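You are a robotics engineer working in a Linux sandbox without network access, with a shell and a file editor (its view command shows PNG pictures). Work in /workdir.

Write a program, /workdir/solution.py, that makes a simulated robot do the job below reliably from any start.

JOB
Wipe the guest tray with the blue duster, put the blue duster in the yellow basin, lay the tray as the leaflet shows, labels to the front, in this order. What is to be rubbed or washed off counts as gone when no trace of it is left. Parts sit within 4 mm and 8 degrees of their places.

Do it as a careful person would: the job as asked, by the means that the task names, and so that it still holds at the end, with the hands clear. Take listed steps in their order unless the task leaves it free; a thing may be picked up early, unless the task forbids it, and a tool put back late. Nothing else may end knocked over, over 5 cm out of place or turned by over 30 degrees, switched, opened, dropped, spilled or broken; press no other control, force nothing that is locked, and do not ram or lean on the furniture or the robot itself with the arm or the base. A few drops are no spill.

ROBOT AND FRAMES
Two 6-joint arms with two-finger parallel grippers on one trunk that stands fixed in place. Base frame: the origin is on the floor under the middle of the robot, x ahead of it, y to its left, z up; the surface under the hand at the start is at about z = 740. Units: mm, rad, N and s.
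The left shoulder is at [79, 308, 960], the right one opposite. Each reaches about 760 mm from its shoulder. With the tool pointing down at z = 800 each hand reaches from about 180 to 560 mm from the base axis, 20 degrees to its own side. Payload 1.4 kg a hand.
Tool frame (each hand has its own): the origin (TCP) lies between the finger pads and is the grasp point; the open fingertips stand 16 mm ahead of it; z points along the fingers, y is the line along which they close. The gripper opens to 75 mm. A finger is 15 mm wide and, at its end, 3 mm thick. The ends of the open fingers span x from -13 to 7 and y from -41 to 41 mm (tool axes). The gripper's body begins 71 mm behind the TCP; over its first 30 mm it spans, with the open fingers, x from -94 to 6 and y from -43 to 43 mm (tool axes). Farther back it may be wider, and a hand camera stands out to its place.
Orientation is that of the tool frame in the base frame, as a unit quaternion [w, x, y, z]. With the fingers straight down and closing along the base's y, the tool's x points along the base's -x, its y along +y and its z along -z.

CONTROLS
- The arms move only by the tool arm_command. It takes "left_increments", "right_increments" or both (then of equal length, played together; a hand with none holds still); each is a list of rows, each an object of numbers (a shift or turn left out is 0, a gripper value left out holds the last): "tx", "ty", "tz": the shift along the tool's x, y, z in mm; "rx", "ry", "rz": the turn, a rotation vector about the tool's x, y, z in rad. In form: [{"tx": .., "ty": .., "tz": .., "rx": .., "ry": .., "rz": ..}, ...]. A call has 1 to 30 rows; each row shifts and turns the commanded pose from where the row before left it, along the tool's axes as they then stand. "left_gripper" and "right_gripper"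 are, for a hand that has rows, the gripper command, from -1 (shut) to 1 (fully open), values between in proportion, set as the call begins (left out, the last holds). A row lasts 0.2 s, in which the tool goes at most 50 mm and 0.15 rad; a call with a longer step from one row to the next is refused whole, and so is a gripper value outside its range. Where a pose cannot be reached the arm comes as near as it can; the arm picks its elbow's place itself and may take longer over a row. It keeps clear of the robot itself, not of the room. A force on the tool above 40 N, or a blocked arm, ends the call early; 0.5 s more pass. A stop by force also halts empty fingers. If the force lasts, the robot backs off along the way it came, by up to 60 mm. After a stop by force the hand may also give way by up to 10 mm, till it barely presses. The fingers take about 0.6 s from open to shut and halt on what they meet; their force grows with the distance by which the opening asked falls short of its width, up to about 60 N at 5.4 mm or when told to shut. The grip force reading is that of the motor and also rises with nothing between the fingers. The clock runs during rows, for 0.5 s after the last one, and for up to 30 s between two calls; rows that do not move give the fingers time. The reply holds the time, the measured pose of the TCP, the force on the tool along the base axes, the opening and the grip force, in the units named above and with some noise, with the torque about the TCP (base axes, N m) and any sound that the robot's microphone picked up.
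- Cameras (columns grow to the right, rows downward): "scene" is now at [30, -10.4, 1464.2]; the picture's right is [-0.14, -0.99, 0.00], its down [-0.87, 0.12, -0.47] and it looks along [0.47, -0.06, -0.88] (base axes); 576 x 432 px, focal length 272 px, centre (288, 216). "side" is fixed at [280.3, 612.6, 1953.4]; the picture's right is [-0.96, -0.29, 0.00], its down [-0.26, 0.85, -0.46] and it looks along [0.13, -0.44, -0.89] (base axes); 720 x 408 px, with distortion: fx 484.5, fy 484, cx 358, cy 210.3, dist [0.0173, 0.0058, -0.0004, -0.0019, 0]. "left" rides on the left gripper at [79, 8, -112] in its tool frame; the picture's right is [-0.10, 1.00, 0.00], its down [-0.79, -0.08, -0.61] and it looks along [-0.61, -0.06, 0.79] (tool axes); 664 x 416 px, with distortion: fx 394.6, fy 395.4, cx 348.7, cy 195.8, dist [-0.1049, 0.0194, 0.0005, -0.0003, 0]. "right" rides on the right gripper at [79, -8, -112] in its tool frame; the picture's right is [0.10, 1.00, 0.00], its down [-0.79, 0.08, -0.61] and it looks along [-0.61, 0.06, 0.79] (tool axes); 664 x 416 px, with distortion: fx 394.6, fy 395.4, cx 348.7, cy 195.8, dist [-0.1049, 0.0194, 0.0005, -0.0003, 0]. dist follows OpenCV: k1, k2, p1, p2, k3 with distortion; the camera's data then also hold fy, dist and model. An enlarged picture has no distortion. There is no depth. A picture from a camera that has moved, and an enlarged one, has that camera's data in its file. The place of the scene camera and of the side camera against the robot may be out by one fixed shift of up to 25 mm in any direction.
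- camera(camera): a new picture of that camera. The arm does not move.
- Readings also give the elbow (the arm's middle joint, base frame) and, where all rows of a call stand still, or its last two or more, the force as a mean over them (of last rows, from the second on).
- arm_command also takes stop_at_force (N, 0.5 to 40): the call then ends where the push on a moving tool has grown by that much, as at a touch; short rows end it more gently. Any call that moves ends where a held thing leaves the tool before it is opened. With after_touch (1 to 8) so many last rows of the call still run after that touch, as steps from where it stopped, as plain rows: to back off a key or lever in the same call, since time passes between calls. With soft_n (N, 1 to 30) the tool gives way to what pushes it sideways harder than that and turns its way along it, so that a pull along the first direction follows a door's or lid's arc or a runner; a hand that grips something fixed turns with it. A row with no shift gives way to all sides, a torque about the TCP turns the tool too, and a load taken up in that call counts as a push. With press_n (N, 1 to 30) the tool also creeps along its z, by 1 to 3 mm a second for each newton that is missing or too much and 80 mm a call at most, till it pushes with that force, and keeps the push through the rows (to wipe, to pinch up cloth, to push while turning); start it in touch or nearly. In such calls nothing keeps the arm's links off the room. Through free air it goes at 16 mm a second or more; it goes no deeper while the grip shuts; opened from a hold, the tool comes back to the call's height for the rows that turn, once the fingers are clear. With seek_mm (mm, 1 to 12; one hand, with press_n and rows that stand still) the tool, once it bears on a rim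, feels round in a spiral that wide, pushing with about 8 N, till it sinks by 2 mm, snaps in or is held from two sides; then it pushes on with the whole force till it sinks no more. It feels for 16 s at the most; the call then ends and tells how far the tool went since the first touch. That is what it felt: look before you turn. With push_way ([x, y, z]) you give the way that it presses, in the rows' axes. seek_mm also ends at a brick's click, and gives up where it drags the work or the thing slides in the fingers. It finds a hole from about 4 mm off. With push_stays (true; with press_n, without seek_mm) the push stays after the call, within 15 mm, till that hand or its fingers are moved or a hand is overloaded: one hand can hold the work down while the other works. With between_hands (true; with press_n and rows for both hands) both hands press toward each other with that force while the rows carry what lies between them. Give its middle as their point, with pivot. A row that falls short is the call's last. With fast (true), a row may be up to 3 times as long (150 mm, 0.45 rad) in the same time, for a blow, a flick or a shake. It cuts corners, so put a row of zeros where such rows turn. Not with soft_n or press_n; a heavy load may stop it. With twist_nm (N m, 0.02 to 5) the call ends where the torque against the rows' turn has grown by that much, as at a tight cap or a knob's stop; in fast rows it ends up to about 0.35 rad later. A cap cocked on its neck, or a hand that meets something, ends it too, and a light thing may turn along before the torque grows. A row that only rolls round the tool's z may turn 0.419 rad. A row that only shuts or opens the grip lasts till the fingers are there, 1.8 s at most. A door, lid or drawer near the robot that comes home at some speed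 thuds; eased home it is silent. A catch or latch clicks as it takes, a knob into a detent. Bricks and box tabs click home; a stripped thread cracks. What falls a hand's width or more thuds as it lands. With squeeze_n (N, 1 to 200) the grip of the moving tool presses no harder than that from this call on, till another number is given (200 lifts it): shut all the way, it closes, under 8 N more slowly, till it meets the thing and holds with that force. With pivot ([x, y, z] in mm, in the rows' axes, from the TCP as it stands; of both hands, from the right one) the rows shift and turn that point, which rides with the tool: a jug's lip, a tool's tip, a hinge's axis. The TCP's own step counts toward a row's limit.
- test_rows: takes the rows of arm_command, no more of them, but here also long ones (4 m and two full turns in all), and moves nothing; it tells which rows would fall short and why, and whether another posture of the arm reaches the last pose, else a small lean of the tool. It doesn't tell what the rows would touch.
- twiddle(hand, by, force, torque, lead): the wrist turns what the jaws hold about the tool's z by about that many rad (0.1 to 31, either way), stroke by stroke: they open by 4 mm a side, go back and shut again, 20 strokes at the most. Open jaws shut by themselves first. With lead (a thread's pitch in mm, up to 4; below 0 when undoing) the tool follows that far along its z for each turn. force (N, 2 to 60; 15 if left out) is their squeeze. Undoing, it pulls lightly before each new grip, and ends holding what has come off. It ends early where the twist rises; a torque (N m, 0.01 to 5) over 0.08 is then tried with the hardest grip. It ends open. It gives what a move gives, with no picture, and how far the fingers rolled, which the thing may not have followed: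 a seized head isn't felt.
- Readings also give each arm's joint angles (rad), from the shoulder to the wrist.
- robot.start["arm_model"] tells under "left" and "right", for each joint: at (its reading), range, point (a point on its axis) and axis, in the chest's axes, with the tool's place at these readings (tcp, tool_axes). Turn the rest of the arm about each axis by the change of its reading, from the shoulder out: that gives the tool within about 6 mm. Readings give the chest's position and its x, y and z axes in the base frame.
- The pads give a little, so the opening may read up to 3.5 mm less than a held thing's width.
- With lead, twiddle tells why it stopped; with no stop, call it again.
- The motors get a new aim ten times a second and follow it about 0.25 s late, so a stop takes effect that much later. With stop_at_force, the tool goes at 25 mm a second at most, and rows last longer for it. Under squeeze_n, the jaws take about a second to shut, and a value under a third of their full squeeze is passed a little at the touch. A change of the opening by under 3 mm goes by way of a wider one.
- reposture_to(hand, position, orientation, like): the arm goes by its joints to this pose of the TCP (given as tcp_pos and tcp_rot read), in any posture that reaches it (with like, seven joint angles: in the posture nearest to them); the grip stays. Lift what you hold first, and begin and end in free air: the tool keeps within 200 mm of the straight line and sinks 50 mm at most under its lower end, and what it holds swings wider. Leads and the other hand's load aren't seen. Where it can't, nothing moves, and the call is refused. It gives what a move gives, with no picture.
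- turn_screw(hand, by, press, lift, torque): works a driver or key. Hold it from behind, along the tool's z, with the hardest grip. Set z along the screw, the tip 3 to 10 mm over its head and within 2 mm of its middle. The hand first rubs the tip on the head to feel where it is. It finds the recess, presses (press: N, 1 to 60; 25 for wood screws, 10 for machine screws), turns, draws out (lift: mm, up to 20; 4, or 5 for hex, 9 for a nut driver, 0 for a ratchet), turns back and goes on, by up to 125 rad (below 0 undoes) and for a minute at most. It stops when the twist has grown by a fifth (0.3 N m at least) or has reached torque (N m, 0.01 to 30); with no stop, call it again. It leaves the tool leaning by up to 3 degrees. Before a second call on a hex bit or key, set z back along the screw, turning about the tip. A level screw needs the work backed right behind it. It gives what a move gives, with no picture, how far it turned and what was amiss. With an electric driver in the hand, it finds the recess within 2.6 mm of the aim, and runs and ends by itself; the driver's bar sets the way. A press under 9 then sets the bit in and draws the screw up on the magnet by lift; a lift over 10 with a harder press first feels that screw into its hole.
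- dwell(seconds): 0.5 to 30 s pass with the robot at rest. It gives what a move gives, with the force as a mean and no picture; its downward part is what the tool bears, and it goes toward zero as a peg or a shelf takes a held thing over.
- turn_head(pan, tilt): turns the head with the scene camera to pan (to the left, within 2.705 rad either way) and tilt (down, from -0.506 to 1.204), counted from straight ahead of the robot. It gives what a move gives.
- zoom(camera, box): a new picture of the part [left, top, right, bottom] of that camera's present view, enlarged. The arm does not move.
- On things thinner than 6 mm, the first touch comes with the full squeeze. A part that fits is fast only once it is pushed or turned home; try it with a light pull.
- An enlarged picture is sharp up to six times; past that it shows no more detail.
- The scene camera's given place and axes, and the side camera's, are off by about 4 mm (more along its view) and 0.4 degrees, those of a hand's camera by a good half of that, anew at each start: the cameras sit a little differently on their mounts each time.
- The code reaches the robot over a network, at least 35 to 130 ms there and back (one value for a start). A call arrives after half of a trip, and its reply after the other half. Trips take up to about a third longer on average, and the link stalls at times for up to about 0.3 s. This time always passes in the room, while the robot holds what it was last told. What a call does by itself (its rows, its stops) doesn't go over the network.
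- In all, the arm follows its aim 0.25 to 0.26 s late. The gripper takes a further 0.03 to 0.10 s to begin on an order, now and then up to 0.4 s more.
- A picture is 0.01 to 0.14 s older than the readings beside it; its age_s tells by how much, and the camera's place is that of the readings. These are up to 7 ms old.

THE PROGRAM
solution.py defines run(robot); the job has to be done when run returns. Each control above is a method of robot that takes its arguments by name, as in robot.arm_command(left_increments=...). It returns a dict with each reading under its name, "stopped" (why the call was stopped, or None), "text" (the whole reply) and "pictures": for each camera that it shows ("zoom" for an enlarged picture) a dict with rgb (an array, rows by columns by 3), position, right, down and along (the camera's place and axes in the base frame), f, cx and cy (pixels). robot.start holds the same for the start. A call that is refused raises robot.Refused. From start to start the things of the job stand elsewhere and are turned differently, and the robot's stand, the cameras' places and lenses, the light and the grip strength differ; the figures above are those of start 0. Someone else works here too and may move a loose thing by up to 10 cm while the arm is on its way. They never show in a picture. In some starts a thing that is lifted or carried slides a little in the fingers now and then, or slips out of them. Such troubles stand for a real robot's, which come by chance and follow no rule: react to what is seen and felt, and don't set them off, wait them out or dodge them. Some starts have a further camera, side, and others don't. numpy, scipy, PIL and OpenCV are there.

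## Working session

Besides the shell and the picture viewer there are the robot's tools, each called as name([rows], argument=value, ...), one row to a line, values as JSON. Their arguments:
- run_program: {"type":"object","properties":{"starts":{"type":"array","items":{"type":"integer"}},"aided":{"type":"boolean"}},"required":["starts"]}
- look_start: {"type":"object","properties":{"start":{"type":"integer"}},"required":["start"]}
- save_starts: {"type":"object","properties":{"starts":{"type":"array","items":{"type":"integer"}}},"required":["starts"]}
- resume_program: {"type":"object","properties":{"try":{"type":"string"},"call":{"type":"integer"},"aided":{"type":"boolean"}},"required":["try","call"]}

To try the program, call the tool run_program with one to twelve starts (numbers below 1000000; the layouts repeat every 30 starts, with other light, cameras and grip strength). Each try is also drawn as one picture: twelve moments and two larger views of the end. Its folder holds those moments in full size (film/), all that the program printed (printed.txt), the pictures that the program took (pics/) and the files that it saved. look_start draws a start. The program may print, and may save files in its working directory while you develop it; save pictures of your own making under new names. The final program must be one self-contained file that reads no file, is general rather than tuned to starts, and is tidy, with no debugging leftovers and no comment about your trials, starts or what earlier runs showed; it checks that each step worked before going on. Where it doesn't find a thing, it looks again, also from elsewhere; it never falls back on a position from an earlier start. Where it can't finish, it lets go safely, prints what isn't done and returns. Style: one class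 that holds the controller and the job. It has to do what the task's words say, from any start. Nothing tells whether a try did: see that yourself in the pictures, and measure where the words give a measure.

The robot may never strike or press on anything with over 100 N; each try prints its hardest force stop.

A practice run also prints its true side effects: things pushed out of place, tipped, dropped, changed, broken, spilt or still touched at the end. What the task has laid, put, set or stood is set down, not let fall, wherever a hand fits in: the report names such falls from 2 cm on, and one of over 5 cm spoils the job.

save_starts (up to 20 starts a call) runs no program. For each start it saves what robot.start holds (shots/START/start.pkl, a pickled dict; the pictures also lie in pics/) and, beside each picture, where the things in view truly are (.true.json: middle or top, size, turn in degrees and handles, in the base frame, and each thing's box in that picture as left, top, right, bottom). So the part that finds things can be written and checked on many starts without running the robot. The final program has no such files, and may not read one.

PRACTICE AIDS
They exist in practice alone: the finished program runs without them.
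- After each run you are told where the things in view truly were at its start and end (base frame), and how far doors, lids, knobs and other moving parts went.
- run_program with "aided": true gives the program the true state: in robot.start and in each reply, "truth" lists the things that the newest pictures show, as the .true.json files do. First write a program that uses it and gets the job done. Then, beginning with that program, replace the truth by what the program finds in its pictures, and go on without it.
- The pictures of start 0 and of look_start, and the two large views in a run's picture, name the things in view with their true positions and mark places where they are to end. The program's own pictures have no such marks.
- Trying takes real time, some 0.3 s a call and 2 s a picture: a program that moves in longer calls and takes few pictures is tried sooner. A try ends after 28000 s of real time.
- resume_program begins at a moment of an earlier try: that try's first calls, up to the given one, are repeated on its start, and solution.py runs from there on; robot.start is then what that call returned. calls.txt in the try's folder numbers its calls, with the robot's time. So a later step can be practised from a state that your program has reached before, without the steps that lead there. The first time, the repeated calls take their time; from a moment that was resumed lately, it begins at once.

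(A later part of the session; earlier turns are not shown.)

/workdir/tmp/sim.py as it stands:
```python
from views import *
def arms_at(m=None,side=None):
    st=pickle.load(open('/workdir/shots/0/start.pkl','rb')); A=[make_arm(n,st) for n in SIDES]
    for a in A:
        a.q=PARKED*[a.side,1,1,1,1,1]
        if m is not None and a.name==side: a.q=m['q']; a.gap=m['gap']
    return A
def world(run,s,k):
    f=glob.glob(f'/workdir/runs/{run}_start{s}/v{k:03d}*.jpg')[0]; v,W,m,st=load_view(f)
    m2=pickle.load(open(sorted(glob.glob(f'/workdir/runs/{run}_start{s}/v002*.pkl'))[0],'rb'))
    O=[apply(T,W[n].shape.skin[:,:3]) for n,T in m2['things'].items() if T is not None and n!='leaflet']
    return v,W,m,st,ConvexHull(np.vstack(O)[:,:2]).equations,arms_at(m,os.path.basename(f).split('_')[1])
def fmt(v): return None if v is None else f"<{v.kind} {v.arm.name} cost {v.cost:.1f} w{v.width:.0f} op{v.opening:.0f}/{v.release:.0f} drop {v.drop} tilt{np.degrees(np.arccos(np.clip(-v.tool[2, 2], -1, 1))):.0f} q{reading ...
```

```bash
cd /workdir && cat dev/plan.py
```

```text
# ---------------------------------------------------------------- planning

PAD = np.array([-3.0, 0.0, 8.0])
LENS_AXIS = np.array([-0.61, 0.0, 0.79])
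PARKED = np.array([2.35, 0.3, 1.6, 1.24, 0.0, 0.0])
TUCKED = np.array([1.9, -0.1, 1.8, 1.44, 0.0, 0.0])
CLEAR_HEIGHT = TABLE + 125
REGRASP_COST = 3.0

# The way of a thing's leading corner into a close-fitting place: how far it is short of its side of
# the place, the share of the play that it takes up there, its depth, and the share of the lean.
ENTRY = ((5, 0, -5, 1), (3, 0, 0, 1), (0, 0.8, 4.5, 1), (0, 0.8, 9, 0.9), (0, 0.8, 13, 0.4), (0, 0, 17, 0))


def clearance(points, radii, obstacles):
    """The least gap between each set of spheres and the obstacles, up to 40 mm."""
    gaps = np.full(points.shape[:-1], 40.0)
    radii = np.broadcast_to(radii, gaps.shape)
    for thing in obstacles:
        offset = points - middle_of(thing)
        near = np.einsum("...i,...i", offset, offset) < (thing.shape.radius + radii + 40) ** 2
        for body in thing.shape.solids if near.any() else ():
            gaps[near] = np.minimum(gaps[near], distance(points[near], body, thing.T) - radii[near])
    return gaps.min(-1)


def grasps(thing):
    """Ways to take a thing: poses of the tool, widths between the pads, and costs."""
    tools, widths, costs = [], [], []
    for place in thing.shape.pinches:
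        R = place.ways[:, None] @ ry(np.radians(np.arange(0, 360, 5)))
        poses = thing.T @ pose(R, place.points[:, None] - R @ PAD).reshape(-1, 4, 4)
        tools.append(poses[(poses[:, 2, 2] < -0.42) & (np.abs(poses[:, 2, 1]) < (0.75 if leans(thing.T) else 0.12))])
        widths += [place.width] * len(tools[-1])
        costs += list(place.cost + 2 * np.abs(tools[-1][:, 2, 1]))
    return np.vstack(tools), np.array(widths), np.array(costs)


def strained(arm, tools, widths, costs):
    """Grasps near these that are askew, and their poses once the thing has yielded to the fingers."""
    rng = np.random.default_rng(0)
    nearer = shifted(tools, 0.16 * towards(arm, tools[:, :3, 3]))
    promise = (tools[:, 2, 2] < -0.5) * (joint_room(readings_for(arm, nearer)) > 0) + 1e-3
    chosen = rng.choice(len(tools), 40000, p=promise / promise.sum())
    pitch, yaw, skew, high, aside = rng.uniform(-1, 1, (5, len(chosen)))
    tools, yaw, skew, high, aside = tools[chosen], 0.45 * yaw ** 3, 0.5 * skew ** 5, 8 * high ** 2, 6 * aside ** 3
    places = apply(tools, PAD) + high[:, None] * UP + aside[:, None] * tools[:, :3, 0]
    square = tools[:, :3, :3] @ ry(0.045 * pitch)
    askew = rz(yaw) @ Rotation.from_rotvec(np.cross(tools[:, :3, 1], UP) * skew[:, None]).as_matrix() @ square
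    costs = costs[chosen] + 1 + 6 * np.abs(yaw) + 10 * np.abs(skew) + high / 6 + np.abs(aside) / 4
    return pose(askew, places - askew @ PAD), pose(square, places - square @ PAD), widths[chosen], costs


def balk_costs(arm, tools):
    """What it costs that the arm has failed to get to poses like these, or to the same higher up."""
    return sum(2.5 * np.exp(-((tools - T)[:, :2, 3] ** 2).sum(1) / 40 ** 2
                            - ((tools - T)[:, :3, :3] ** 2).sum((1, 2)) / 0.42 ** 2) for T in arm.balked)


def reach_costs(arm, tools, rise, least=0.02):
    """How awkward these poses are for the arm, which also has to get that far above them."""
    room = np.minimum(*(joint_room(readings_for(arm, shifted(tools, z * UP))) for z in (0, rise)))
    tilt = np.arccos(np.clip(-tools[:, 2, 2], -1, 1))
    balked = balk_costs(arm, tools)
    costs = 1.5 * tilt ** 2 + 1.5 * np.clip(1 - room / 0.25, 0, 1) ** 2 + balked
    return np.where((room > least) & (tilt < 1.17 - least) & (balked < 4), costs, np.inf)


def room_costs(arm, tools, widths, margins, obstacles, thing, ample=14.0, least=1.0):
    """How tight it is for the open hand around a thing at these poses, and the openings that suit.

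    The margins rise; an opening suits only if the fingers can pass through all narrower ones.
    """
    q, costs, openings, blocked = readings_for(arm, tools), [], [], False
    obstacles = [other for other in obstacles if other is not PLATE]
    for margin, cost in margins:
        opening = np.minimum(widths + margin, FULL_OPENING)
        points, radii = arm_spheres(arm.side, q, tools, opening)
        gap, own = clearance(points, radii, obstacles), body_gap(arm.side, q, opening)
        over_table = points[..., 2] - radii - TABLE
        blocked |= (gap < least) | (over_table.min(1) < least + 0.5) | (clearance(points, radii, thing) < 0.5)
        blocked |= own < -2
        gap = np.minimum(gap, over_table[:, radii > 8].min(1))
        cost += 2.0 * np.clip(1 - gap / ample, 0, 1) ** 2 + 0.7 * np.maximum(4 - gap, 0) + np.maximum(9 - own, 0) / 2
        costs.append(np.where(blocked, np.inf, cost))
        openings.append(opening)
    best = np.argmin(costs, 0), np.arange(len(tools))
    return np.array(costs)[best], np.array(openings)[best]


def sight_costs(arm, tools, point, obstacles):
    """What it costs at these poses that something stands between the hand's camera and a point."""
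    rays = apply(tools, arm.mount[:3, 3]) - point
    return 1.5 * (clearance(point + np.linspace(0.15, 0.7, 8)[:, None] * rays[:, None], 0.0, obstacles) < 3)


def low_things(obstacles):
    return [thing for thing in obstacles if thing is not PLATE and thing.shape is not LEAFLET]


def hover_height(T, shape, obstacles):
    """How far above the pose T a thing is safely clear of all low things next to that place."""
    points = apply(T, shape.skin[:, :3])
    tops = [top_of(other.shape, other.T) for other in low_things(obstacles) if clearance(points, 0.0, [other]) < 20]
    return max(tops + [points[:, 2].min()]) - points[:, 2].min() + 18


def pick_options(arm, thing, obstacles, askew=False):
    """The best grasps, square or askew, that this arm can take a thing with."""
    tools, widths, costs = grasps(thing)
    square = tools
    if askew and len(tools):
        tools, square, widths, costs = strained(arm, tools, widths, costs)
    tips = apply(tools, hand_points(widths + 8)[:, HAND_SPHERES[:, 2] > 0])[..., 2].min(1) - 1.5
    rise = np.maximum(lowest(thing.shape, thing.T) + np.where(widths < 10, 7.0, 3.5) - tips, 0)
    tools, square = shifted(tools, rise[:, None] * UP), shifted(square, rise[:, None] * UP)
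    costs = np.where(rise < 10, costs + rise / 6, np.inf)
    costs += reach_costs(arm, tools, 40.0)
    close = np.flatnonzero(np.isfinite(costs) & (tools[:, 0, 3] < 260))
    costs[close[body_gap(arm.side, readings_for(arm, tools[close]), widths[close] + 8) < -2]] = np.inf
    order = np.argsort(costs)[:np.isfinite(costs).sum()]
    openings, itself = np.zeros(len(costs)), [] if thing.shape is DUSTER else [thing]
    for batch in np.array_split(order, len(order) // 500 + 1)[:6]:
        tight, openings[batch] = room_costs(arm, tools[batch], widths[batch], ((8, 2), (14, 0.5), (24, 0)),
                                            obstacles, itself)
        costs[batch] += tight
        chosen = np.flatnonzero(np.isfinite(costs) & (openings > 0))
        if len(chosen) > 150:
            break
    return Record(tools=tools[chosen], grips=inv(square[chosen]) @ thing.T, widths=widths[chosen],
                  openings=openings[chosen], costs=costs[chosen], leeway=0.0, deep=leans(thing.T))


def move_with(arm, picks, k, **more):
    return Record(arm=arm, tool=picks.tools[k], grip=picks.grips[k], width=picks.widths[k],
                  opening=picks.openings[k], **more)


def best_place(arm, shape, picks, targets, obstacles, final):
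    """The cheapest of these grasps and target poses, or nothing; a grasp once taken gets more leeway.

    A final place needs a good view. Where the fingers have no room, the thing is let go a little above.
    """
    drops = 2.5 * final + 3 * np.arange(4 if picks.deep or final and shape is SOAP else 1)
    pick, target, drop = (k.ravel() for k in np.indices((len(picks.costs), len(targets), len(drops))))
    tools = shifted(targets[target] @ inv(picks.grips)[pick], drops[drop, None] * UP)
    grazing = np.clip(0.55 + tools[:, 2, :3] @ LENS_AXIS, 0, 1)
    if final:
        grazing = 25 * np.clip(0.66 + tools[:, 2, :3] @ LENS_AXIS, 0, 1) if shape.lead else 5 * grazing
    costs = picks.costs[pick] + grazing + drop * (1.5 if shape.lead else 0.4)
    costs += reach_costs(arm, tools, hover_height(targets[0], shape, obstacles), 0.03 - 0.04 * picks.leeway)
    order = np.argsort(costs)[:np.isfinite(costs).sum()]
    best = None
    for batch in np.array_split(order, len(order) // 120 + 1)[:16]:
        if not len(batch) or best and best.cost < costs[batch[0]] + 0.3:
            break
        tight, openings = room_costs(arm, tools[batch], picks.widths[pick[batch]], ((6, 0.6), (12, 0.2), (20, 0)),
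                                     obstacles, [], least=1.5 - 3 * picks.leeway)
        if final and shape.lead:
            tight += sight_costs(arm, tools[batch], targets[0, :3, 3] + 35 * UP, obstacles)
        k = np.argmin(costs[batch] + tight)
        if costs[batch[k]] + tight[k] < (best.cost if best else np.inf):
            best = move_with(arm, picks, pick[batch[k]], cost=costs[batch[k]] + tight[k], release=openings[k],
                             target=targets[target[batch[k]]], drop=drops[drop[batch[k]]],
                             kind="lay" if final else "set aside")
    return best


def entry(lead, side, depth):
    """The poses, counted from its seat, that take a thing into a place of this depth by one side."""
    corner, way, lean = lead.corner * side[:3], lead.way * side[:3], lead.lean * side[:3] * side[3]
    return np.array([twist(np.r_[(taken * lead.play - short) * side[3] * way + max(depth - deep, 2.5) * UP,
                                 share * np.cross(UP, lean)], corner) for short, taken, deep, share in ENTRY])


def entries(arm, target, depth, obstacles):
    """The entries that the arm can make with what it holds, the easiest first."""
    found = []
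    for side in ((x, y, 0, scale) for x in (-1, 1) for y in (-1, 1) for scale in (1, 0.6, 0.1)):
        poses = entry(arm.held.shape.lead, np.array(side), depth)
        tools = target @ poses @ inv(arm.grip)
        cost = reach_costs(arm, tools, 0.0, -0.03).max() + 6 * (1 - side[3])
        if np.isfinite(cost):
            gap = clearance(*arm_spheres(arm.side, readings_for(arm, tools), tools, arm.gap), obstacles).min()
            found.append((cost + max(6 - gap, 0) / 2, poses))
    return [poses for _, poses in sorted(found, key=lambda option: option[0])]


def cheapest(moves):
    return min((move for move in moves if move), key=lambda move: move.cost, default=None)


def towards(arm, places):
    """The level way from these places to an arm's shoulder."""
    return ([60, 300 * arm.side, 0] - places) * [1, 1, 0]


def radius_from(arm, places):
    return np.linalg.norm(towards(arm, places), axis=-1)


def nearest(arms, place):
    return min(arms, key=lambda arm: radius_from(arm, place))


def places_within(region, margin, step):
    """Places on the table that lie within a convex region, grown by a margin."""
    places = level_grid(SEARCH_AREA, step, TABLE).reshape(-1, 3)
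    return places[(places[:, :2] @ region[:, :2].T + region[:, 2] < margin).all(1)]


def free_spots(giver, taker, shape, obstacles, region):
    """Roomy places on the table or the tray where one arm can leave a thing for another, or itself."""
    places = places_within(region, -10 - shape.radius / 5, 15)
    around = np.r_[[[0, 0, 12]], 25 * rz(np.arange(8) * np.pi / 4)[:, :, 0] + 30 * UP,
                   70 * rz(np.arange(8) * np.pi / 4)[:, :, 0] + 60 * UP]
    costs = sum(np.clip(1 - clearance(places[:, None] + point, 0.0, obstacles) / 30, 0, 1) for point in around) / 2
    for arm, far in ((giver, 450), (taker, 400)):
        costs += (np.maximum(radius_from(arm, places) - far, 0) + np.maximum(260 - radius_from(arm, places), 0)) / 80
    spots = []
    while len(spots) < 8 and np.isfinite(costs.min()):
        place = places[costs.argmin()]
        costs[np.linalg.norm(places - place, axis=1) < 20 + shape.radius / 3] = np.inf
        spots.append(np.r_[place[:2], support_level(place, obstacles)])
    return spots


def stages_at(spot, shape, rest, obstacles):
    """The poses in which a thing can lie at a spot in this way, well apart from all else."""
    poses = flat(*spot, np.arange(24) * np.pi / 12) @ rest
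    points = apply(poses, shape.skin[:, :3])
    points[..., 2] = np.maximum(points[..., 2], TABLE + 16)
    return poses[clearance(points, 0.0, obstacles) > 10]


def plan_lay(options, shape, targets, obstacles):
    return cheapest(best_place(arm, shape, picks, targets, obstacles, True) for arm, picks in options)


def onward_cost(arms, spot, staged, targets, obstacles):
    """What it costs to lay a thing from where it is staged; failing that, how far it is from upright."""
    options = [(arm, pick_options(arm, staged, obstacles)) for arm in arms]
    move = plan_lay(options, staged.shape, targets, obstacles)
    if move:
        return move.cost
    better = [stages_at(spot, staged.shape, rest, obstacles) for rest in staged.shape.rests
              if rest[2, 2] > staged.T[2, 2] + 0.5]
    righting = cheapest(best_place(arm, staged.shape, picks, stages, obstacles, False)
                        for arm, picks in options for stages in better if len(stages))
    return 65 - 40 * staged.T[2, 2] + (min(righting.cost, 20) if righting else 25)


def plan_aside(arms, giver, picks, thing, targets, obstacles, region, rival=np.inf):
    """A move that sets a thing down where it can be taken anew and laid, if that beats the rival.

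    A thing that has tumbled may need several such moves, each of which leaves it better placed.
    """
    spots = free_spots(giver, nearest(arms, targets[0, :3, 3]), thing.shape, obstacles, region)
    best = None
    rests = thing.shape.rests + [rest @ pose(rz(np.pi)) for rest in thing.shape.rests if abs(rest[2, 2]) < 0.5]
    for rest in (rest for rest in rests if rest[2, 2] > thing.T[2, 2] - 0.5
                 and (upright(rest) or rest[2, :3] @ thing.T[2, :3] > -0.5)):
        budget = 14 if rival > 20 or upright(rest) else 0
        for spot in spots:
            stages = stages_at(spot, thing.shape, rest, obstacles)
            for _ in range(4 if upright(rest) else 8):
                move = len(stages) and budget and best_place(giver, thing.shape, picks, stages, obstacles, False)
                if not move or move.cost + REGRASP_COST + 1 > rival:
                    break
                staged = Record(shape=thing.shape, T=move.target)
                move.cost += REGRASP_COST + onward_cost(arms, spot, staged, targets, obstacles)
                if move.cost < rival:
                    best, rival = move, move.cost
                stages, budget = stages[np.linalg.norm(stages - move.target, axis=(1, 2)) > 0.6], budget - 1
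    return best


def plan_move(arms, thing, targets, obstacles, region, ready=True):
    """The next move of a standing thing towards one of the targets; if it is not ready for them, aside."""
    for askew in (False, True):
        options = [(arm, pick_options(arm, thing, obstacles, askew)) for arm in arms]
        giver, picks = min(options, key=lambda option: option[1].costs.min(initial=np.inf))
        easiest = picks.costs.min(initial=np.inf)
        if easiest > 5 and not askew and (move := plan_hook(nearest(arms, middle_of(thing)), thing, obstacles)):
            return move
        direct = plan_lay(options, thing.shape, targets, obstacles) if ready and not askew else None
        rival = direct.cost if direct else np.inf
        if rival < easiest + REGRASP_COST + 1:
            return direct
        if len(picks.costs):
            return plan_aside(arms, giver, picks, thing, targets, obstacles, region, rival) or direct
    return None


def free_ways(arm, thing, obstacles):
    """The ways in which a low thing that is far from the arm can slide nearer, the best first."""
    if top_of(thing.shape, thing.T) > TABLE + 42 or radius_from(arm, middle_of(thing)) < 530:
        return []
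    inward = unit(towards(arm, middle_of(thing)))
    ways = [length * rz(angle) @ inward for length in (90, 50) for angle in (0, -0.4, 0.4, -0.8, 0.8)]
    skin, shares = apply(thing.T, thing.shape.skin[:, :3]) + 3 * UP, np.linspace(0.15, 1, 6)[:, None, None]
    return [way for way in ways if clearance(skin + shares * way, 0.0, obstacles).min() > 8]


def plan_hook(arm, thing, obstacles, load=None):
    """A move that reaches behind or into a thing and drags it nearer, with the shut fingers or a load."""
    if load is None:
        end, width = hand_points(0.0)[HAND_SPHERES[:, 2] > -15], 0.0
        tilts, spins = np.arange(0.2, 0.95, 0.12), np.arange(-1.6, 1.7, 0.8)
    else:
        end, width = apply(load.grip, load.shape.skin[::2, :3]), load.width
        tilts, spins = np.arange(0.5, 1.15, 0.08), [0]
    for way in free_ways(arm, thing, obstacles):
        moves = []
        for R in (rz(np.arctan2(-way[1], -way[0])) @ ry(np.pi - tilt) @ rz(spin) for tilt in tilts for spin in spins):
            points = end @ R.T
            over_middle = np.r_[middle_of(thing)[:2], TABLE + 9] - points[points[:, 2].argmin()]
            places = over_middle - np.outer(range(0, 120, 5), unit(way))
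            place = places[np.argmax(clearance(places[:, None] + points, 2.0, [thing]) > 0)]
            tools = pose(R, place + np.linspace(0, 1, 5)[:, None] * way)
            cost = reach_costs(arm, tools, 30.0).max()
            if np.isfinite(cost) and clearance(apply(tools, end), 0.0, obstacles).min() > 8:
                cost += room_costs(arm, tools, np.full(5, width), ((0, 0),), obstacles, [], least=3.0)[0].max()
                if np.isfinite(cost):
                    moves.append(Record(arm=arm, tool=tools[0], way=way, cost=cost, kind="hook"))
        if moves:
            return cheapest(moves)
    return None


def plan_borrow(arm, thing, helper, obstacles):
    """A move that takes a long part in such a way that the arm can hook a far thing with it."""
    picks = pick_options(arm, helper, obstacles + [thing])
    for k in np.argsort(picks.costs + apply(picks.grips, [0, 0, 0])[:, 2] / -20)[:24:2]:
        if plan_hook(arm, thing, obstacles, Record(shape=helper.shape, grip=picks.grips[k], width=picks.widths[k])):
            return move_with(arm, picks, k, kind="borrow")
    return None


def plan_nudge(arms, thing, targets, obstacles):
    """A move that slides a holder, with what sits in it, to the target that is nearest to it."""
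    target = min(targets, key=lambda T: np.linalg.norm(between(thing.T, T)[3:]))
    move = plan_lay([(arm, pick_options(arm, thing, obstacles)) for arm in arms], thing.shape, target[None], obstacles)
    if move:
        move.kind = "nudge"
    return move


def viewpoint(arm, point, obstacles, tool=None, outlooks=(380 * UP,)):
    """Readings at which the hand is above all things and its camera sees a point, or nothing.

    They are near to those of a tool pose, if that is given; else the camera is near to an outlook,
    which is counted from the point.
    """
    swing = np.arctan2(point[1] - 300 * arm.side, point[0] - 60)
    R = [rz(swing + turn) @ ry(np.pi - tilt) for tilt in (-0.3, 0, 0.3, 0.6) for turn in np.arange(-2, 2.1, 0.5)]
    if tool is not None:
        R += [rot(share * np.cross(tool[:3, 2], -UP) + turn * UP) @ tool[:3, :3]
              for share in (0, 0.3, 0.6, 1.0) for turn in (0, -0.4, 0.4, -0.9, 0.9)]
    R = np.array(R)
    seen = arm.mount[:3, 3] + np.outer([190, 230, 270, 310, 350, 400, 460], [-0.39, 0.0, 0.92])
    tools = pose(R[:, None], point - np.einsum("rij,dj->rdi", R, seen)).reshape(-1, 4, 4)
    q = readings_for(arm, tools)
    tools, q = tools[joint_room(q) > 0.04], q[joint_room(q) > 0.04]
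    if not len(q):
        return None
    if tool is None:
        costs = np.linalg.norm(apply(tools, arm.mount[:3, 3])[:, None] - point - outlooks, axis=-1).min(1) / 60
    else:
        costs = (np.linalg.norm(np.nan_to_num(q - readings_for(arm, tool)), axis=1)
                 + np.linalg.norm(tools[:, :3, 3] - point, axis=1) / 100)
    points, radii = arm_spheres(arm.side, q, tools, arm.gap)
    costs += 4 * np.maximum(0.8 - q[:, 2], 0) + np.maximum(CLEAR_HEIGHT - (points[..., 2] - radii).min(1), 0) / 8
    gaps = np.minimum(clearance(points, radii, obstacles), body_gap(arm.side, q, FULL_OPENING) + 8)
    return q[np.argmin(costs + balk_costs(arm, tools) + np.maximum(20 - gaps, 0))]


def plan_rub(arm, places, obstacles):
    """The cheapest turn of the tool in which the shut hand can pass over all these places."""
    swing = np.arctan2(places[:, 1].mean() - 300 * arm.side, places[:, 0].mean() - 60)
    best = Record(cost=np.inf)
    for tilt in np.arange(-0.3, 0.95, 0.15):
        for spin in np.arange(-1.6, 1.7, 0.4):
            tools = pose(rz(swing) @ ry(np.pi - tilt) @ rz(spin), places)
            cost = reach_costs(arm, tools, 30.0).max() + 0.1 * abs(spin)
            if cost < best.cost:
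                cost += room_costs(arm, tools, np.full(len(tools), 10.0), ((0, 0),), obstacles, [], 28.0)[0].max()
                best = min(best, Record(cost=cost, R=tools[0, :3, :3]), key=lambda option: option.cost)
    return best


def moving_spheres(arm, q):
    """The spheres of an arm at these readings, with what it holds."""
    tool = true_tool(arm, q)
    points, radii = arm_spheres(arm.side, q, tool, arm.gap)
    if arm.held is None:
        return points, radii
    skin = apply(arm.grip, arm.held.shape.skin[::2, :3])
    return np.concatenate([points, apply(tool, skin)], -2), np.r_[radii, np.ones(len(skin))]


def underside(arm, q):
    points, radii = moving_spheres(arm, q)
    return (points[..., 2] - radii).min(-1)


def reachable_part(arm, tools, least_elbow=JOINT_LOW[2] - 0.03):
    """The readings for a run of poses, as far as the arm can follow it."""
    path = readings_for(arm, tools, least_elbow)
    return path[np.cumsum(joint_room(path + [0, 0, 0.1, 0, 0, 0]) < 0) == 0]


def raised(arm, path, level=CLEAR_HEIGHT):
    """The path with the arm lifted at the shoulder wherever the hand or its load is below the level."""
    path = path.copy()
    for _ in range(3):
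        lever = radius_from(arm, true_tool(arm, path)[:, :3, 3])
        path[:, 1] -= np.maximum(level - underside(arm, path), 0) / np.maximum(lever, 200)
    return path


def ascent(arm, q, level=CLEAR_HEIGHT):
    """A path from these readings as straight up as can be, until hand and load are above the level."""
    tool = true_tool(arm, q)
    height = max(level - underside(arm, q), 0)
    upward = tool_line(tool, shifted(tool, height * UP), 10.0, 0.1)
    path = np.vstack([q, reachable_part(arm, upward, np.clip(q[2], JOINT_LOW[2], 0.7))])
    return np.vstack([path, raised(arm, path[-1:], level)])


def route(arm, start, goal, obstacles):
    """A path of readings that goes up, over all low things and round the tall ones, and down."""
    level = max([CLEAR_HEIGHT] + [top_of(thing.shape, thing.T) + 15 for thing in low_things(obstacles)])
    up, down = ascent(arm, start, level), ascent(arm, goal, level)[::-1]
    start, goal = up[-1], down[0]
    ends = clearance(*moving_spheres(arm, np.array([start, goal])), obstacles).min()
    first, last = (np.r_[q[0], TUCKED[1:5], q[5]] for q in (start, goal))
    paths, gaps = [], []
    for stops in ([], [(start + last) / 2], [(first + goal) / 2], [first], [last], [first, last]):
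        stops = [start] + stops + [goal]
        paths.append(raised(arm, np.vstack([joint_line(a, b, int(np.abs(b - a).max() / 0.05) + 1)
                                            for a, b in zip(stops, stops[1:])]), level))
        gaps.append(clearance(*moving_spheres(arm, paths[-1]), obstacles).min())
        if gaps[-1] > min(25, ends - 2):
            break
    return up, paths[np.argmax(gaps)], down


def paced(side, path, speed):
    """The path, after its first point, in steps of one row each that start and end gently."""
    tools = tool_pose(side, path)
    turns = Rotation.from_matrix(tools[1:, :3, :3] @ np.swapaxes(tools[:-1, :3, :3], 1, 2)).magnitude()
    lengths = np.max([np.linalg.norm(np.diff(tools[:, :3, 3], axis=0), axis=1), 330 * turns,
                      330 * np.abs(np.diff(path, axis=0)).max(1)], axis=0)
    gone = np.r_[0, np.cumsum(lengths + 1e-6)]
    count = int(gone[-1] / (0.2 * speed) + 1.8)
    steps = np.minimum(np.minimum(np.arange(count), np.arange(count)[::-1]) + 1, 2)
    marks = gone[-1] * np.cumsum(steps) / steps.sum()
    return np.array([np.interp(marks, gone, column) for column in path.T]).T


def aims_for(arm, path):
    """What to command so that the soft joints follow a path: each that moves is led by its friction."""
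    anchor, way, aims = arm.q, np.zeros(6), []
    for q in path:
        moves = np.abs(q - anchor) > 0.0015
        way, anchor = np.where(moves, np.sign(q - anchor), way), np.where(moves, q, anchor)
        aims.append(anchor + arm.sag + way * (FRICTION + BACKLASH) + np.abs(way) * arm.play)
    return np.clip(aims, JOINT_LOW - 0.03, JOINT_HIGH + 0.03), way
```

```bash
cd /workdir && cat tmp/both.sh; cat tmp/mock.py | head -80; cat tmp/lying.py; cat tmp/p86.py; (time python3 tmp/mock.py 6 0.2) 2>&1 | tail -20
```

```text
#!/bin/bash
# usage: both.sh script n...   (splits the starts over two processes)
S=$1; shift; A=(); B=(); i=0
for n in "$@"; do if (( i % 2 == 0 )); then A+=($n); else B+=($n); fi; i=$((i+1)); done
/workdir/py ../tmp/$S "${A[@]}" > /tmp/o0.txt 2>&1 &
/workdir/py ../tmp/$S "${B[@]}" > /tmp/o1.txt 2>&1; wait
cat /tmp/o0.txt /tmp/o1.txt | sort -n -s -k1,1
# control-flow fuzz: perfect kinematics, faked vision with random failures
import sys,os,pickle,random,traceback,time
os.makedirs('/tmp/mock',exist_ok=True); os.chdir('/tmp/mock')
src=open('/workdir/solution.py').read()
src=src[:src.index('# ---- development only')]
s=int(sys.argv[1]); P=float(sys.argv[2]); V=len(sys.argv)>3; random.seed(s)
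G={}; exec(compile(src,'solution.py','exec'),G); globals().update({k:v for k,v in G.items() if not k.startswith('__')})
start=pickle.load(open(f'/workdir/shots/{s}/start.pkl','rb'))
Tc,TR=pickle.load(open(f'/workdir/tmp/w{s}.pkl','rb')); TR={n:t for n,(t,i) in TR.items()}
class Robot:
    class Refused(Exception): pass
    def __init__(s): s.start=start; s.q={n:read_joints(start,n) for n in SIDES}; s.cmd={n:tool_pose(SIDES[n],s.q[n]) for n in SIDES}; s.gap={n:75. for n in SIDES}; s.t=0
    def reply(s,stopped=None):
        r=dict(stopped=stopped,text='',clock=s.t)
        for n,k in SIDES.items():
            q=s.q[n]; r[n+'_joint angles']=[-k*q[0],q[1],0,q[2],q[3],np.pi/2-k*q[4],-k*q[5]]; r[n+'_tcp_pos']=tool_pose(k,q)[:3,3]; r[n+'_finger_gap']=s.gap[n]
        return r
    def go(s,n):
        q=solve_joints(SIDES[n],s.cmd[n])
        if np.isfinite(q).all(): s.q[n]=np.clip(s.q[n],q-FRICTION-SAG,q+FRICTION-SAG)
    def arm_command(s,**k):
        for n in SIDES:
            if n+'_gripper' in k:
                s.gap[n]=(k[n+'_gripper']+1)*37.5
                if s.gap[n]==0 and random.random()>P: s.gap[n]=cur[0]
            assert len(k.get(n+'_increments',[]))<=30
            for r in k.get(n+'_increments',[]):
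                v=np.array([r[x] for x in ROW_KEYS]); assert np.isfinite(v).all() and np.linalg.norm(v[:3])<=50 and np.linalg.norm(v[3:])<=0.15
                s.cmd[n]=s.cmd[n]@pose(rot(v[3:]),v[:3]); s.go(n); s.t+=0.2
                if random.random()<P/150:
                    if random.random()<0.5: s.gap[n]=0.
                    return s.reply('stop')
        s.t+=0.7; return s.reply()
    def reposture_to(s,hand,position,orientation,like):
        if random.random()<P: raise s.Refused('no')
        w,x,y,z=orientation; s.cmd[hand]=pose(Rotation.from_quat([x,y,z,w]).as_matrix(),position); s.go(hand); return s.reply()
    def turn_head(s,**k): pass
    def dwell(s,seconds): return s.reply()
    def camera(s,camera): return dict(pictures={camera:start['pictures'][camera]})
    def zoom(s,camera,box): return dict(pictures=dict(zoom={**start['pictures'][camera]}))
cur=[0]
_take=GuestTray.take
LOG=[]
def take(self,t,m): LOG.append(f'{t.name}:{m.kind}/{m.arm.name[0]}{getattr(m,"cost",99):.0f}') if hasattr(m,'kind') else 0; cur[0]=10. if t is self.duster else m.width; return _take(self,t,m)
GuestTray.take=take
_hk=GuestTray.hook
def hook(self,t,m):
    LOG.append(f'{t.name}:hook/{m.arm.name[0]}99'); _hk(self,t,m)
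    if t.T is not None and random.random()>P: t.T=TR[t.name]=shifted(t.T,m.way*0.8)
GuestTray.hook=hook
_lg=GuestTray.let_go
def let_go(self,arm,T,o): TR[arm.held.name]=T; _lg(self,arm,T,o)
GuestTray.let_go=let_go
def fit(view,things,*a,**k):
    bad=random.random()<P/3
    return Record(step=np.zeros(6),information=np.zeros((6,6)),support=0.1 if bad else 0.9,count=300,each=[Record(T=t.T,doubt=1.,count=100,support=0.05 if random.random()<P/40 else 0.9) for t in things],motion=np.eye(4))
def find(view,maps,missing,known,*a):
    for t in missing:
        if random.random()>P and TR.get(t.name) is not None:
            t.T=TR[t.name]
            if t.tries and random.random()<P*2 and t.T[2,3]<741: t.T=flat(*t.T[:2,3],TABLE,random.random()*6)@random.choice(t.shape.rests)
def find_tray(v,m,t): t.T=TR['tray']; v.T=Tc
def find_leaflet(v,t): t.T=TR['leaflet']
TR['duster']=TR['basin']@flat(0,0,4)
def read_label(v,t,s,r=0):
    if t.label is not None and random.random()<(0.6 if P else 1): t.label=t.label*0; t.label[0,len(t.name)%2 if t.shape is not BOTTLE else 17*len(t.name)%180]=20
G.update(fit=fit,find=find,find_tray=find_tray,find_leaflet=find_leaflet,read_label=read_label,find_duster=lambda v,k:None if random.random()<P else TR['duster'],
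  duster_share=lambda *a:random.random()>P,find_marks=lambda *a:np.zeros((0,3)),colour_maps=lambda *a:1)
GuestTray.overview=lambda self,p=None: make_view(start['pictures']['scene'],self.head.T)
_f=GuestTray.run
def fin(self): _f(self); print(s,'t',round(self.robot.t),'cpu',round(time.process_time()),''.join(str(p.tries) for p in self.parts),*[l for l in LOG if V or 'aside' in l or 6<int(l.split('/')[-1][1:])<50 or int(l.split('/')[-1][1:])>=50],end=' ')
GuestTray.run=fin
try: G['run'](Robot())
except Exception: print(s,traceback.format_exc()[-900:])
from sim import *
import time
def setup(s,name):
    T,P=pickle.load(open(f'/workdir/tmp/w{s}.pkl','rb')); W=make_things()
    for n,(t,i) in P.items(): W[n].T=t
    W['duster'].T=W['basin'].T@flat(0,0,4)
    known=lambda x=None:[t for t in W.values() if t.T is not None and t is not x]
    region=ConvexHull(np.vstack([apply(t.T,t.shape.skin[:,:3])[:,:2] for t in known(W['leaflet'])])).equations
    for row in LAYOUT:
        if row[0]==name: break
        W[row[0]].T=home_pose(W[row[0]])
    return W,known,region
NAMES=['body lotion','shampoo','dental kit','shower cap','soap','front glass','back cover','back coaster','soap dish','carton rack','bottle stand']
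if __name__=='__main__':
  for seed in map(int,sys.argv[1:]):
    rng=np.random.default_rng(seed); s=seed%30; name=NAMES[seed%len(NAMES)]; W,known,region=setup(s,name); t=W[name]; arms=arms_at()
    if t.T is None: continue
    src,home=t.T[:3,3],home_pose(t)[:3,3]; k=rng.integers(1,len(t.shape.rests))
    for _ in range(500):
        p=src+(home-src)*rng.random()+rng.normal(0,40,3); p[2]=support_level(p,known(t))
        t.T=flat(*p,rng.random()*2*np.pi)@t.shape.rests[k]; pts=apply(t.T,t.shape.skin[:,:3]); pts[:,2]=np.maximum(pts[:,2],TABLE+9)
        if clearance(pts,0.,known(t)+[PLATE])>3 and p[0]>230: break
    yaws=np.arange(t.shape.turns)*2*np.pi/t.shape.turns
    if t.label is not None: yaws=rng.choice(yaws,1)
    tg=home_pose(t)@pose(rz(yaws)); o=f'{name} rest{k} at {t.T[:3,3].round()} z{t.T[:3,2].round(1)}: '; t0=time.time()
    for k in range(5):
        m=plan_move(arms,t,tg,known(t)+[PLATE],region)
        if not m: o+='FAIL'; break
        o+='%s%d/%d/%d%s '%(m.arm.name[0],np.degrees(np.arccos(min(-m.tool[2,2],1))),np.degrees(np.arccos(min(-(m.target@inv(m.grip))[2,2],1))),m.cost,{'lay':'','set aside':'>'+'_'*(not upright(m.target)),'draw':'DRAW'}[m.kind])
        t.T=m.target
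        if m.kind=='lay': break
    else: o+='LOOP'
    print(seed,o,'%.0fs'%(time.time()-t0))
from sim import *
import time
for s,k,name in [(86,42,'vanity kit'),(86,61,'shower cap'),(81,45,'carton rack'),(89,37,'front coaster')]:
    v,W,m,st,region,arms=world('027',s,k); t=W[name]; obs=[x for x in W.values() if x.T is not None and x is not t]+[PLATE]
    for a in arms: a.q=PARKED*[a.side,1,1,1,1,1]
    print(name,middle_of(t).round(),t.T[:3,:3].round(2).tolist(),'leaflet',W['leaflet'].T[:3,3].round())
    tools,w,c=grasps(t); print('  grasps',len(tools))
    for a in arms:
        for askew in (0,1):
            p=pick_options(a,t,obs,askew); p2=pick_options(a,t,[PLATE],askew); print('  ',a.name,askew,len(p.costs),p.costs.min(initial=99).round(1),'free',len(p2.costs),p2.costs.min(initial=99).round(1))
    if t.holder.T is not None:
        t0=time.time(); print('  ',fmt(plan_move(arms,t,home_pose(t)@pose(rz([0,np.pi])),obs,region)),time.time()-t0)
Not done: laying the soap dish, laying the soap, laying the front cover
6 t 2344 cpu 90 710164344536442211616 bottle stand:set aside/l94 bottle stand:set aside/r9 bottle stand:set aside/l8 soap dish:set aside/l10 conditioner:set aside/l3 soap dish:hook/l99 conditioner:set aside/r3 soap dish:hook/l99 back coaster:set aside/r12 back coaster:lay/r8 soap dish:hook/l99 soap dish:hook/l99 soap dish:set aside/l15 soap dish:lay/r8 soap dish:set aside/l9 soap dish:lay/r8 vanity kit:set aside/l4 shower cap:set aside/l3 soap dish:set aside/l9 soap dish:lay/r8 body lotion:set aside/l3 body lotion:set aside/l3 vanity kit:set aside/r4 dental kit:set aside/r3 shower cap:set aside/r3 conditioner:set aside/l3 shower gel:set aside/l3 conditioner:set aside/l3 shampoo:set aside/l3 soap:set aside/l6 back glass:set aside/r7 soap dish:set aside/r119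 soap dish:set aside/r119 soap dish:set aside/r96 back cover:set aside/r6 back cover:set aside/r8 back cover:set aside/r8 front cover:set aside/r9 soap dish:set aside/r11 
real	1m29.602s
user	1m29.865s
sys	0m0.316s
```

```bash
cd /workdir && cat dev/parts.py
```

```text
# ---------------------------------------------------------------- the things of the job

ROUND, HALF_TURN, ONE_WAY = 24, 2, 1
ON_FACE, ON_SIDE, ON_HEAD = rx(np.pi / 2), ry(np.pi / 2), rx(np.pi)


def make_shape(edges, solids, screens=(), wall=(), pinches=(), turns=HALF_TURN, tumbles=(),
               floor=0.0, squeeze=20.0, lead=None, crisp=0.8, tinted=lambda points: True, face=None):
    """Turns is how often the outline repeats in a full turn, tumbles how it lies when tipped over.

    Floor is the height at which it carries what is put into it, lead how it enters its own place
    if that fits closely, crisp the share of its edges that a picture can be expected to show,
    tinted tells where it has its main colour, and face holds the lines of its flat label as boxes.
    """
    skin = np.vstack([surface(body) for body in solids])
    rests = [pose(R) for R in (np.eye(3), *tumbles)]
    middle = (skin[:, :3].min(0) + skin[:, :3].max(0)) / 2
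    for rest in rests:
        rest[:3, 3] = -np.r_[apply(rest, middle)[:2], apply(rest, skin[:, :3])[:, 2].min()]
    matter = np.r_[skin[:, :3], (skin[:, :3] + middle) / 2, np.vstack(edges)[:, :3]]
    matter = matter[np.min([distance(matter, body, np.eye(4)) for body in solids], axis=0) < 1]
    return Record(edges=np.vstack(edges), wall=lathe(wall), screens=list(screens), halo=1.0, matter=matter,
                  solids=solids, skin=skin, tinted=np.ones(len(skin), bool) & tinted(skin[:, :3]),
                  middle=middle, radius=np.linalg.norm(skin[:, :3] - middle, axis=1).max(),
                  height=skin[:, 2].max(), rests=rests, pinches=sum(pinches, []), turns=turns,
                  floor=floor, squeeze=squeeze, lead=lead, crisp=crisp, face=face)


def pinch(z, width, axis=None, cost=0.0, along=(0,), across=(0,)):
    """Places for the pads, which close along the thing's x (0), its y (1), its z (2), or any diameter."""
    ways = (rx(np.array([0.5, 1.5]) * np.pi) if axis == 2
            else rz(np.pi * (np.arange(24) / 12 if axis is None else np.array([0.5, 1.5]) - axis / 2)))
    return [Record(ways=ways, points=ways @ [x, y, 0] + z * UP, width=width, cost=cost + abs(x) / 40)
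            for x in along for y in across]


def leading(corner, lean, play, over=False):
    """A thing goes into, or over, its place leaning towards one corner, with that much play there."""
    way = np.sign(corner) if corner[0] != corner[1] else unit(np.array(corner))
    return Record(corner=np.r_[corner, 0], lean=np.r_[lean, 0], way=np.r_[-way if over else way, 0], play=play)


def tub(length, width, corner, height, wall, top, bottom, floor, **options):
    inner = max(corner - wall / 2, 0)
    edges = [brim(length, width, corner, height, 1, top), brim(length, width, corner, 0, -1, bottom),
             brim(length - 2 * wall, width - 2 * wall, inner, height, 1, top, inward=True)]
    solids = [solid(length, width, corner, 0, height, wall), solid(length, width, corner, 0, floor)]
    x, y = length / 2, width / 2
    sides = np.array([[(corner / 2 - x, x - corner / 2), (y - wall, y)],
                      [(x - wall, x), (corner / 2 - y, y - corner / 2)]])
    walls = [box(*(sign * spans), (bottom / 2, height - top / 2)) for sign in (-1, 1) for spans in sides]
    return make_shape(edges, solids, walls, floor=floor, **options)


def holder(width, height, holes, webs):
    pinches = [pinch(height / 2, width, 1, along=(0, -30, 30, -55, 55)), pinch(height / 2, height, 2, along=webs)]
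    return make_shape(block(192, width, height) + holes, [solid(192, width, 0, 0, height)],
                      [slab(192, width, height)], pinches=pinches, tumbles=[ON_FACE, ON_SIDE, ON_HEAD],
                      floor=5.0, squeeze=35.0, crisp=0.7)


def carton(height):
    pinches = [pinch(z, width, axis, cost + extra) for width, axis, cost in ((22, 1, 0), (45, 0, 0.4))
               for z, extra in ((height - 20, 0), (height - 10, 0.3), (height - 35, 0.6))]
    face = Record(frame=pose(ON_FACE, (0, -11, height - 25)), half=np.array([17.0, 17.0]),
                  boxes=[(-14.5, 14.5, 3.0, 8.0), (-6.5, 6.5, -8.7, -3.2)])
    return make_shape(block(45, 22, height), [solid(45, 22, 0, 0, height)], [slab(45, 22, height)],
                      pinches=pinches, tumbles=[ON_FACE, ON_SIDE, ON_HEAD], squeeze=15.0, face=face,
                      lead=leading((22.5, 11), (0.12, 0.17), 1.0))


def leaflet():
    lean = pose(rx(-0.533), (0, 0, 8))
    rim = brim(424, 294, 0, 0, rounding=0.0, step=8.0)
    board = lean @ pose(rx(np.pi / 2), (0, 0, 147))
    edges = np.c_[apply(board, rim[:, :3]), (rim[:, 3:12].reshape(-1, 3, 3) @ board[:3, :3].T).reshape(-1, 9),
                  rim[:, 12:]]
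    solids = [solid(424, 294, 0, -6, 0, frame=board), solid(424, 150, 0, 0, 6, frame=flat(0, 75, 0))]
    screen = convex(apply(board, box((-212, 212), (-147, 147), (-4, 0)).points))
    shape = make_shape([edges], solids, [screen], turns=ONE_WAY)
    shape.rests = [np.eye(4)]
    return shape


TRAY = tub(354, 258, 3, 20, 8.1, 2.4, 3.9, 4.0, crisp=0.7)
BASIN = tub(190.4, 170.4, 20.8, 27.9, 3, 1, 9.8, 4.0, crisp=0.7,
            tinted=lambda points: np.abs(points[:, :2]).max(1) > 70)
DISH = tub(86, 58, 10.5, 18, 3.9, 1.1, 4.2, 4.0, crisp=0.55, tumbles=[ON_FACE, ON_SIDE, ON_HEAD],
           pinches=[pinch(10, 58, 1, along=(0, -15, 15, -26, 26)), pinch(15, 4, 0, 2.0, (0, -10, 10), (-41, 41)),
                    pinch(15, 4, 1, 2.0, (0, -22, 22), (-27, 27))])
LEAFLET = leaflet()
STAND = holder(52, 24, [ring(37, 24, inward=True, x=x) for x in (-69, -23, 23, 69)], (0, -46, 46))
RACK = holder(40, 30, [brim(47, 24, 0, 30, inward=True, x=x) for x in (-60, 0, 60)], (-30, 30))
TALL_CARTON, SHORT_CARTON = carton(100), carton(75)
BOTTLE = make_shape(
    [ring(23.6, 95, rounding=0.9, step=3), ring(23.6, 81.5, facing=-1, step=3), ring(35, 70.4),
     ring(35, 0, facing=-1, rounding=3.7)],
    [solid(35, 35, 17.5, 0, 74), solid(23.6, 23.6, 11.8, 74, 95)],
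    [turned([(1, 17), (70.4, 17), (80.5, 11)]), turned([(81.5, 11.5), (94.5, 11.5)])],
    wall=[(3, 17.5), (70.4, 17.5)], turns=ROUND, tumbles=[ON_FACE],
    lead=leading((10, 10), (0.13, 0.13), 1.0),
    pinches=[pinch(57, 35), pinch(89.5, 23.6, cost=0.6), pinch(45, 35, cost=0.6)],
    tinted=lambda points: (np.abs(points[:, 2] - 43) > 16) & (np.hypot(points[:, 0], points[:, 1]) > 13))
SOAP = make_shape(
    block(58, 38, 22, 4.5) + [brim(56, 15, 0, 22, inward=True)], [solid(58, 38, 4.5, 0, 22)],
    [convex(np.r_[slab(52, 32, 22).points, slab(58, 38, 16).points + [0, 0, 3]])],
    pinches=[pinch(z, width, axis, (z - 14) / 10, along) for z in (14, 17.5)
             for width, axis, along in ((58, 0, (0, -8, 8)), (38, 1, (0, -16, 16)))],
    tumbles=[ON_FACE, ON_SIDE, ON_HEAD], crisp=0.7,
    tinted=lambda points: (np.abs(points[:, 1]) > 8) | (points[:, 2] < 20),
    face=Record(frame=flat(0, 0, 22), half=np.array([25.0, 5.5]),
                boxes=[(-22.5, -16.6, -2.2, 4), (-16, -2.4, -2.2, 2.7), (-2, 1, -2.2, 3.6), (3.3, 7.7, -2.2, 4),
                       (8, 22.7, -2.2, 2.7), (17.7, 20.2, -3.8, -2.2)]))
COASTER = make_shape(
    [ring(60, 16, rounding=1.9), ring(60, 0, facing=-1, rounding=3.2),
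     ring(51.9, 16, inward=True, rounding=0.8)], [solid(60, 60, 30, 0, 16, 5), solid(60, 60, 30, 0, 4)],
    wall=[(3, 30), (14, 30)],
    pinches=[pinch(8.5, 60), pinch(14, 60, cost=2.0), pinch(15, 6, None, 3.5, across=(-27, 27))],
    turns=ROUND, tumbles=[ON_HEAD, ON_FACE], floor=4.0, crisp=0.7)
GLASS = make_shape(
    [ring(53.6, 85), ring(49.6, 85, inward=True), ring(45.3, 0, facing=-1)],
    [solid(50, 50, 25, 0, 45), solid(53.6, 53.6, 26.8, 45, 85)], [turned([(0, 22), (84, 26)])],
    wall=[(0, 22.65), (85, 26.8)],
    pinches=[pinch(70, 53), pinch(50, 51, cost=0.8)], turns=ROUND, tumbles=[ON_FACE, ON_HEAD],
    floor=74.2, lead=leading((16, 16), (0.08, 0.08), 2.0), crisp=0.55)
COVER = make_shape(
    [ring(58.7, 15.8, rounding=1.0), ring(58.7, 0, facing=-1)], [solid(58.7, 58.7, 29.35, 0, 15.8)],
    [turned([(0, 29), (15.5, 29)])], wall=[(0, 29.35), (15, 29.35)], pinches=[pinch(8.5, 58.7)],
    turns=ROUND, tumbles=[ON_HEAD, ON_FACE], squeeze=9.0, lead=leading((20, 20), (0.14, 0.14), 1.2, over=True))
DUSTER = make_shape([np.zeros((0, 14))], [solid(100, 100, 10, 0, 18)], [slab(104, 104, 18)],
                    pinches=[pinch(11, 31, 0), pinch(11, 31, 1)], turns=4, squeeze=200.0)
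PLATE = Record(T=np.eye(4), shape=Record(
    solids=[solid(260, 850, 0, 600, 892, frame=flat(32, 0, 0))], middle=np.array([32.0, 0, 830]),
    radius=460.0, screens=[box((-98, 162), (-425, 425), (830, 892))], halo=8.0))

# Logarithms of red and of blue over green and of green itself, against the table; the last's spread.
COLOURS = {
    "table": (0.0, 0.0, -0.05, 0.22), "tray": (-0.01, 0.02, 0.58, 0.15), "white": (0.05, -0.055, 0.42, 0.3),
    "teak": (0.39, -0.5, -0.6, 0.55), "yellow": (0.21, -0.95, 0.0, 0.35), "green": (-0.46, -0.09, -0.1, 0.45),
    "pink": (0.28, -0.03, 0.0, 0.35), "sky": (-0.28, 0.28, -0.3, 0.4), "blue": (-0.21, 1.04, -0.9, 0.45),
    "slate": (-0.065, -0.02, -0.3, 0.3), "glass": (-0.11, -0.03, 0.1, 0.25)}

FIXTURES = [("tray", TRAY, "tray"), ("leaflet", LEAFLET, "white"), ("basin", BASIN, "yellow"),
            ("duster", DUSTER, "blue")]

# The leaflet, step by step: name, shape, colour, what it goes into, and where in that (right, back).
LAYOUT = [
    ("carton rack", RACK, "teak", "tray", (-58, 85)),
    ("bottle stand", STAND, "teak", "tray", (-58, 2)),
    ("soap dish", DISH, "slate", "tray", (-58, -75)),
    ("back coaster", COASTER, "teak", "tray", (118.5, 50)),
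    ("front coaster", COASTER, "teak", "tray", (118.5, -45)),
    ("vanity kit", SHORT_CARTON, "white", "carton rack", (0, 0)),
    ("shower cap", SHORT_CARTON, "sky", "carton rack", (60, 0)),
    ("dental kit", TALL_CARTON, "green", "carton rack", (-60, 0)),
    ("conditioner", BOTTLE, "white", "bottle stand", (-23, 0)),
    ("shower gel", BOTTLE, "green", "bottle stand", (23, 0)),
    ("shampoo", BOTTLE, "yellow", "bottle stand", (-69, 0)),
    ("body lotion", BOTTLE, "pink", "bottle stand", (69, 0)),
    ("soap", SOAP, "white", "soap dish", (0, 0)),
    ("back glass", GLASS, "glass", "back coaster", (0, 0)),
    ("front glass", GLASS, "glass", "front coaster", (0, 0)),
    ("back cover", COVER, "white", "back glass", (0, 0)),
    ("front cover", COVER, "white", "front glass", (0, 0))]
LAYOUT_STEPS = (5, 8, 12, 15, 17)


def make_things():
    """All things by name, as yet without a pose."""
    things = {}
    for name, shape, colour, *place in FIXTURES + LAYOUT:
        things[name] = Record(name=name, shape=shape, colour=colour, T=None, doubt=2.5,
                              tries=0, alarms=0, searches=0, lost_at=[], missed_at=[],
                              holder=things[place[0]] if place else None, spot=place[1] if place else None)
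        forget(things[name])
    return things


def middle_of(thing):
    return apply(thing.T, thing.shape.middle)


def lowest(shape, T):
    return apply(T, shape.skin[:, :3])[..., 2].min(-1)


def top_of(shape, T):
    return apply(T, shape.skin[:, :3])[:, 2].max()


def upright(T):
    return T[2, 2] > 0.95


def leans(T):
    return np.abs(T[2, :3]).max() < 0.9995


def base_of(part):
    """The part on the floor of the tray that is to carry a part, or else the part itself."""
    return base_of(part.holder) if part.holder.holder else part


def seat_in(thing, T):
    """Where the leaflet wants a thing whose holder stands at T, the latter turned to the front."""
    return T @ flat(*thing.spot, thing.holder.shape.floor)


def due_pose(thing):
    """The place that the leaflet gives to a thing, by the tray."""
    return seat_in(thing, due_pose(thing.holder)) if thing.holder else thing.T


def home_pose(thing):
    """The same by its holder, as that stands."""
    holder = thing.holder
    front = heading(due_pose(holder))
    turn = 0.0 if holder.shape.turns == ROUND else wrap(heading(holder.T) - front, np.pi)
    return seat_in(thing, flat(*holder.T[:3, 3], front + turn))
```

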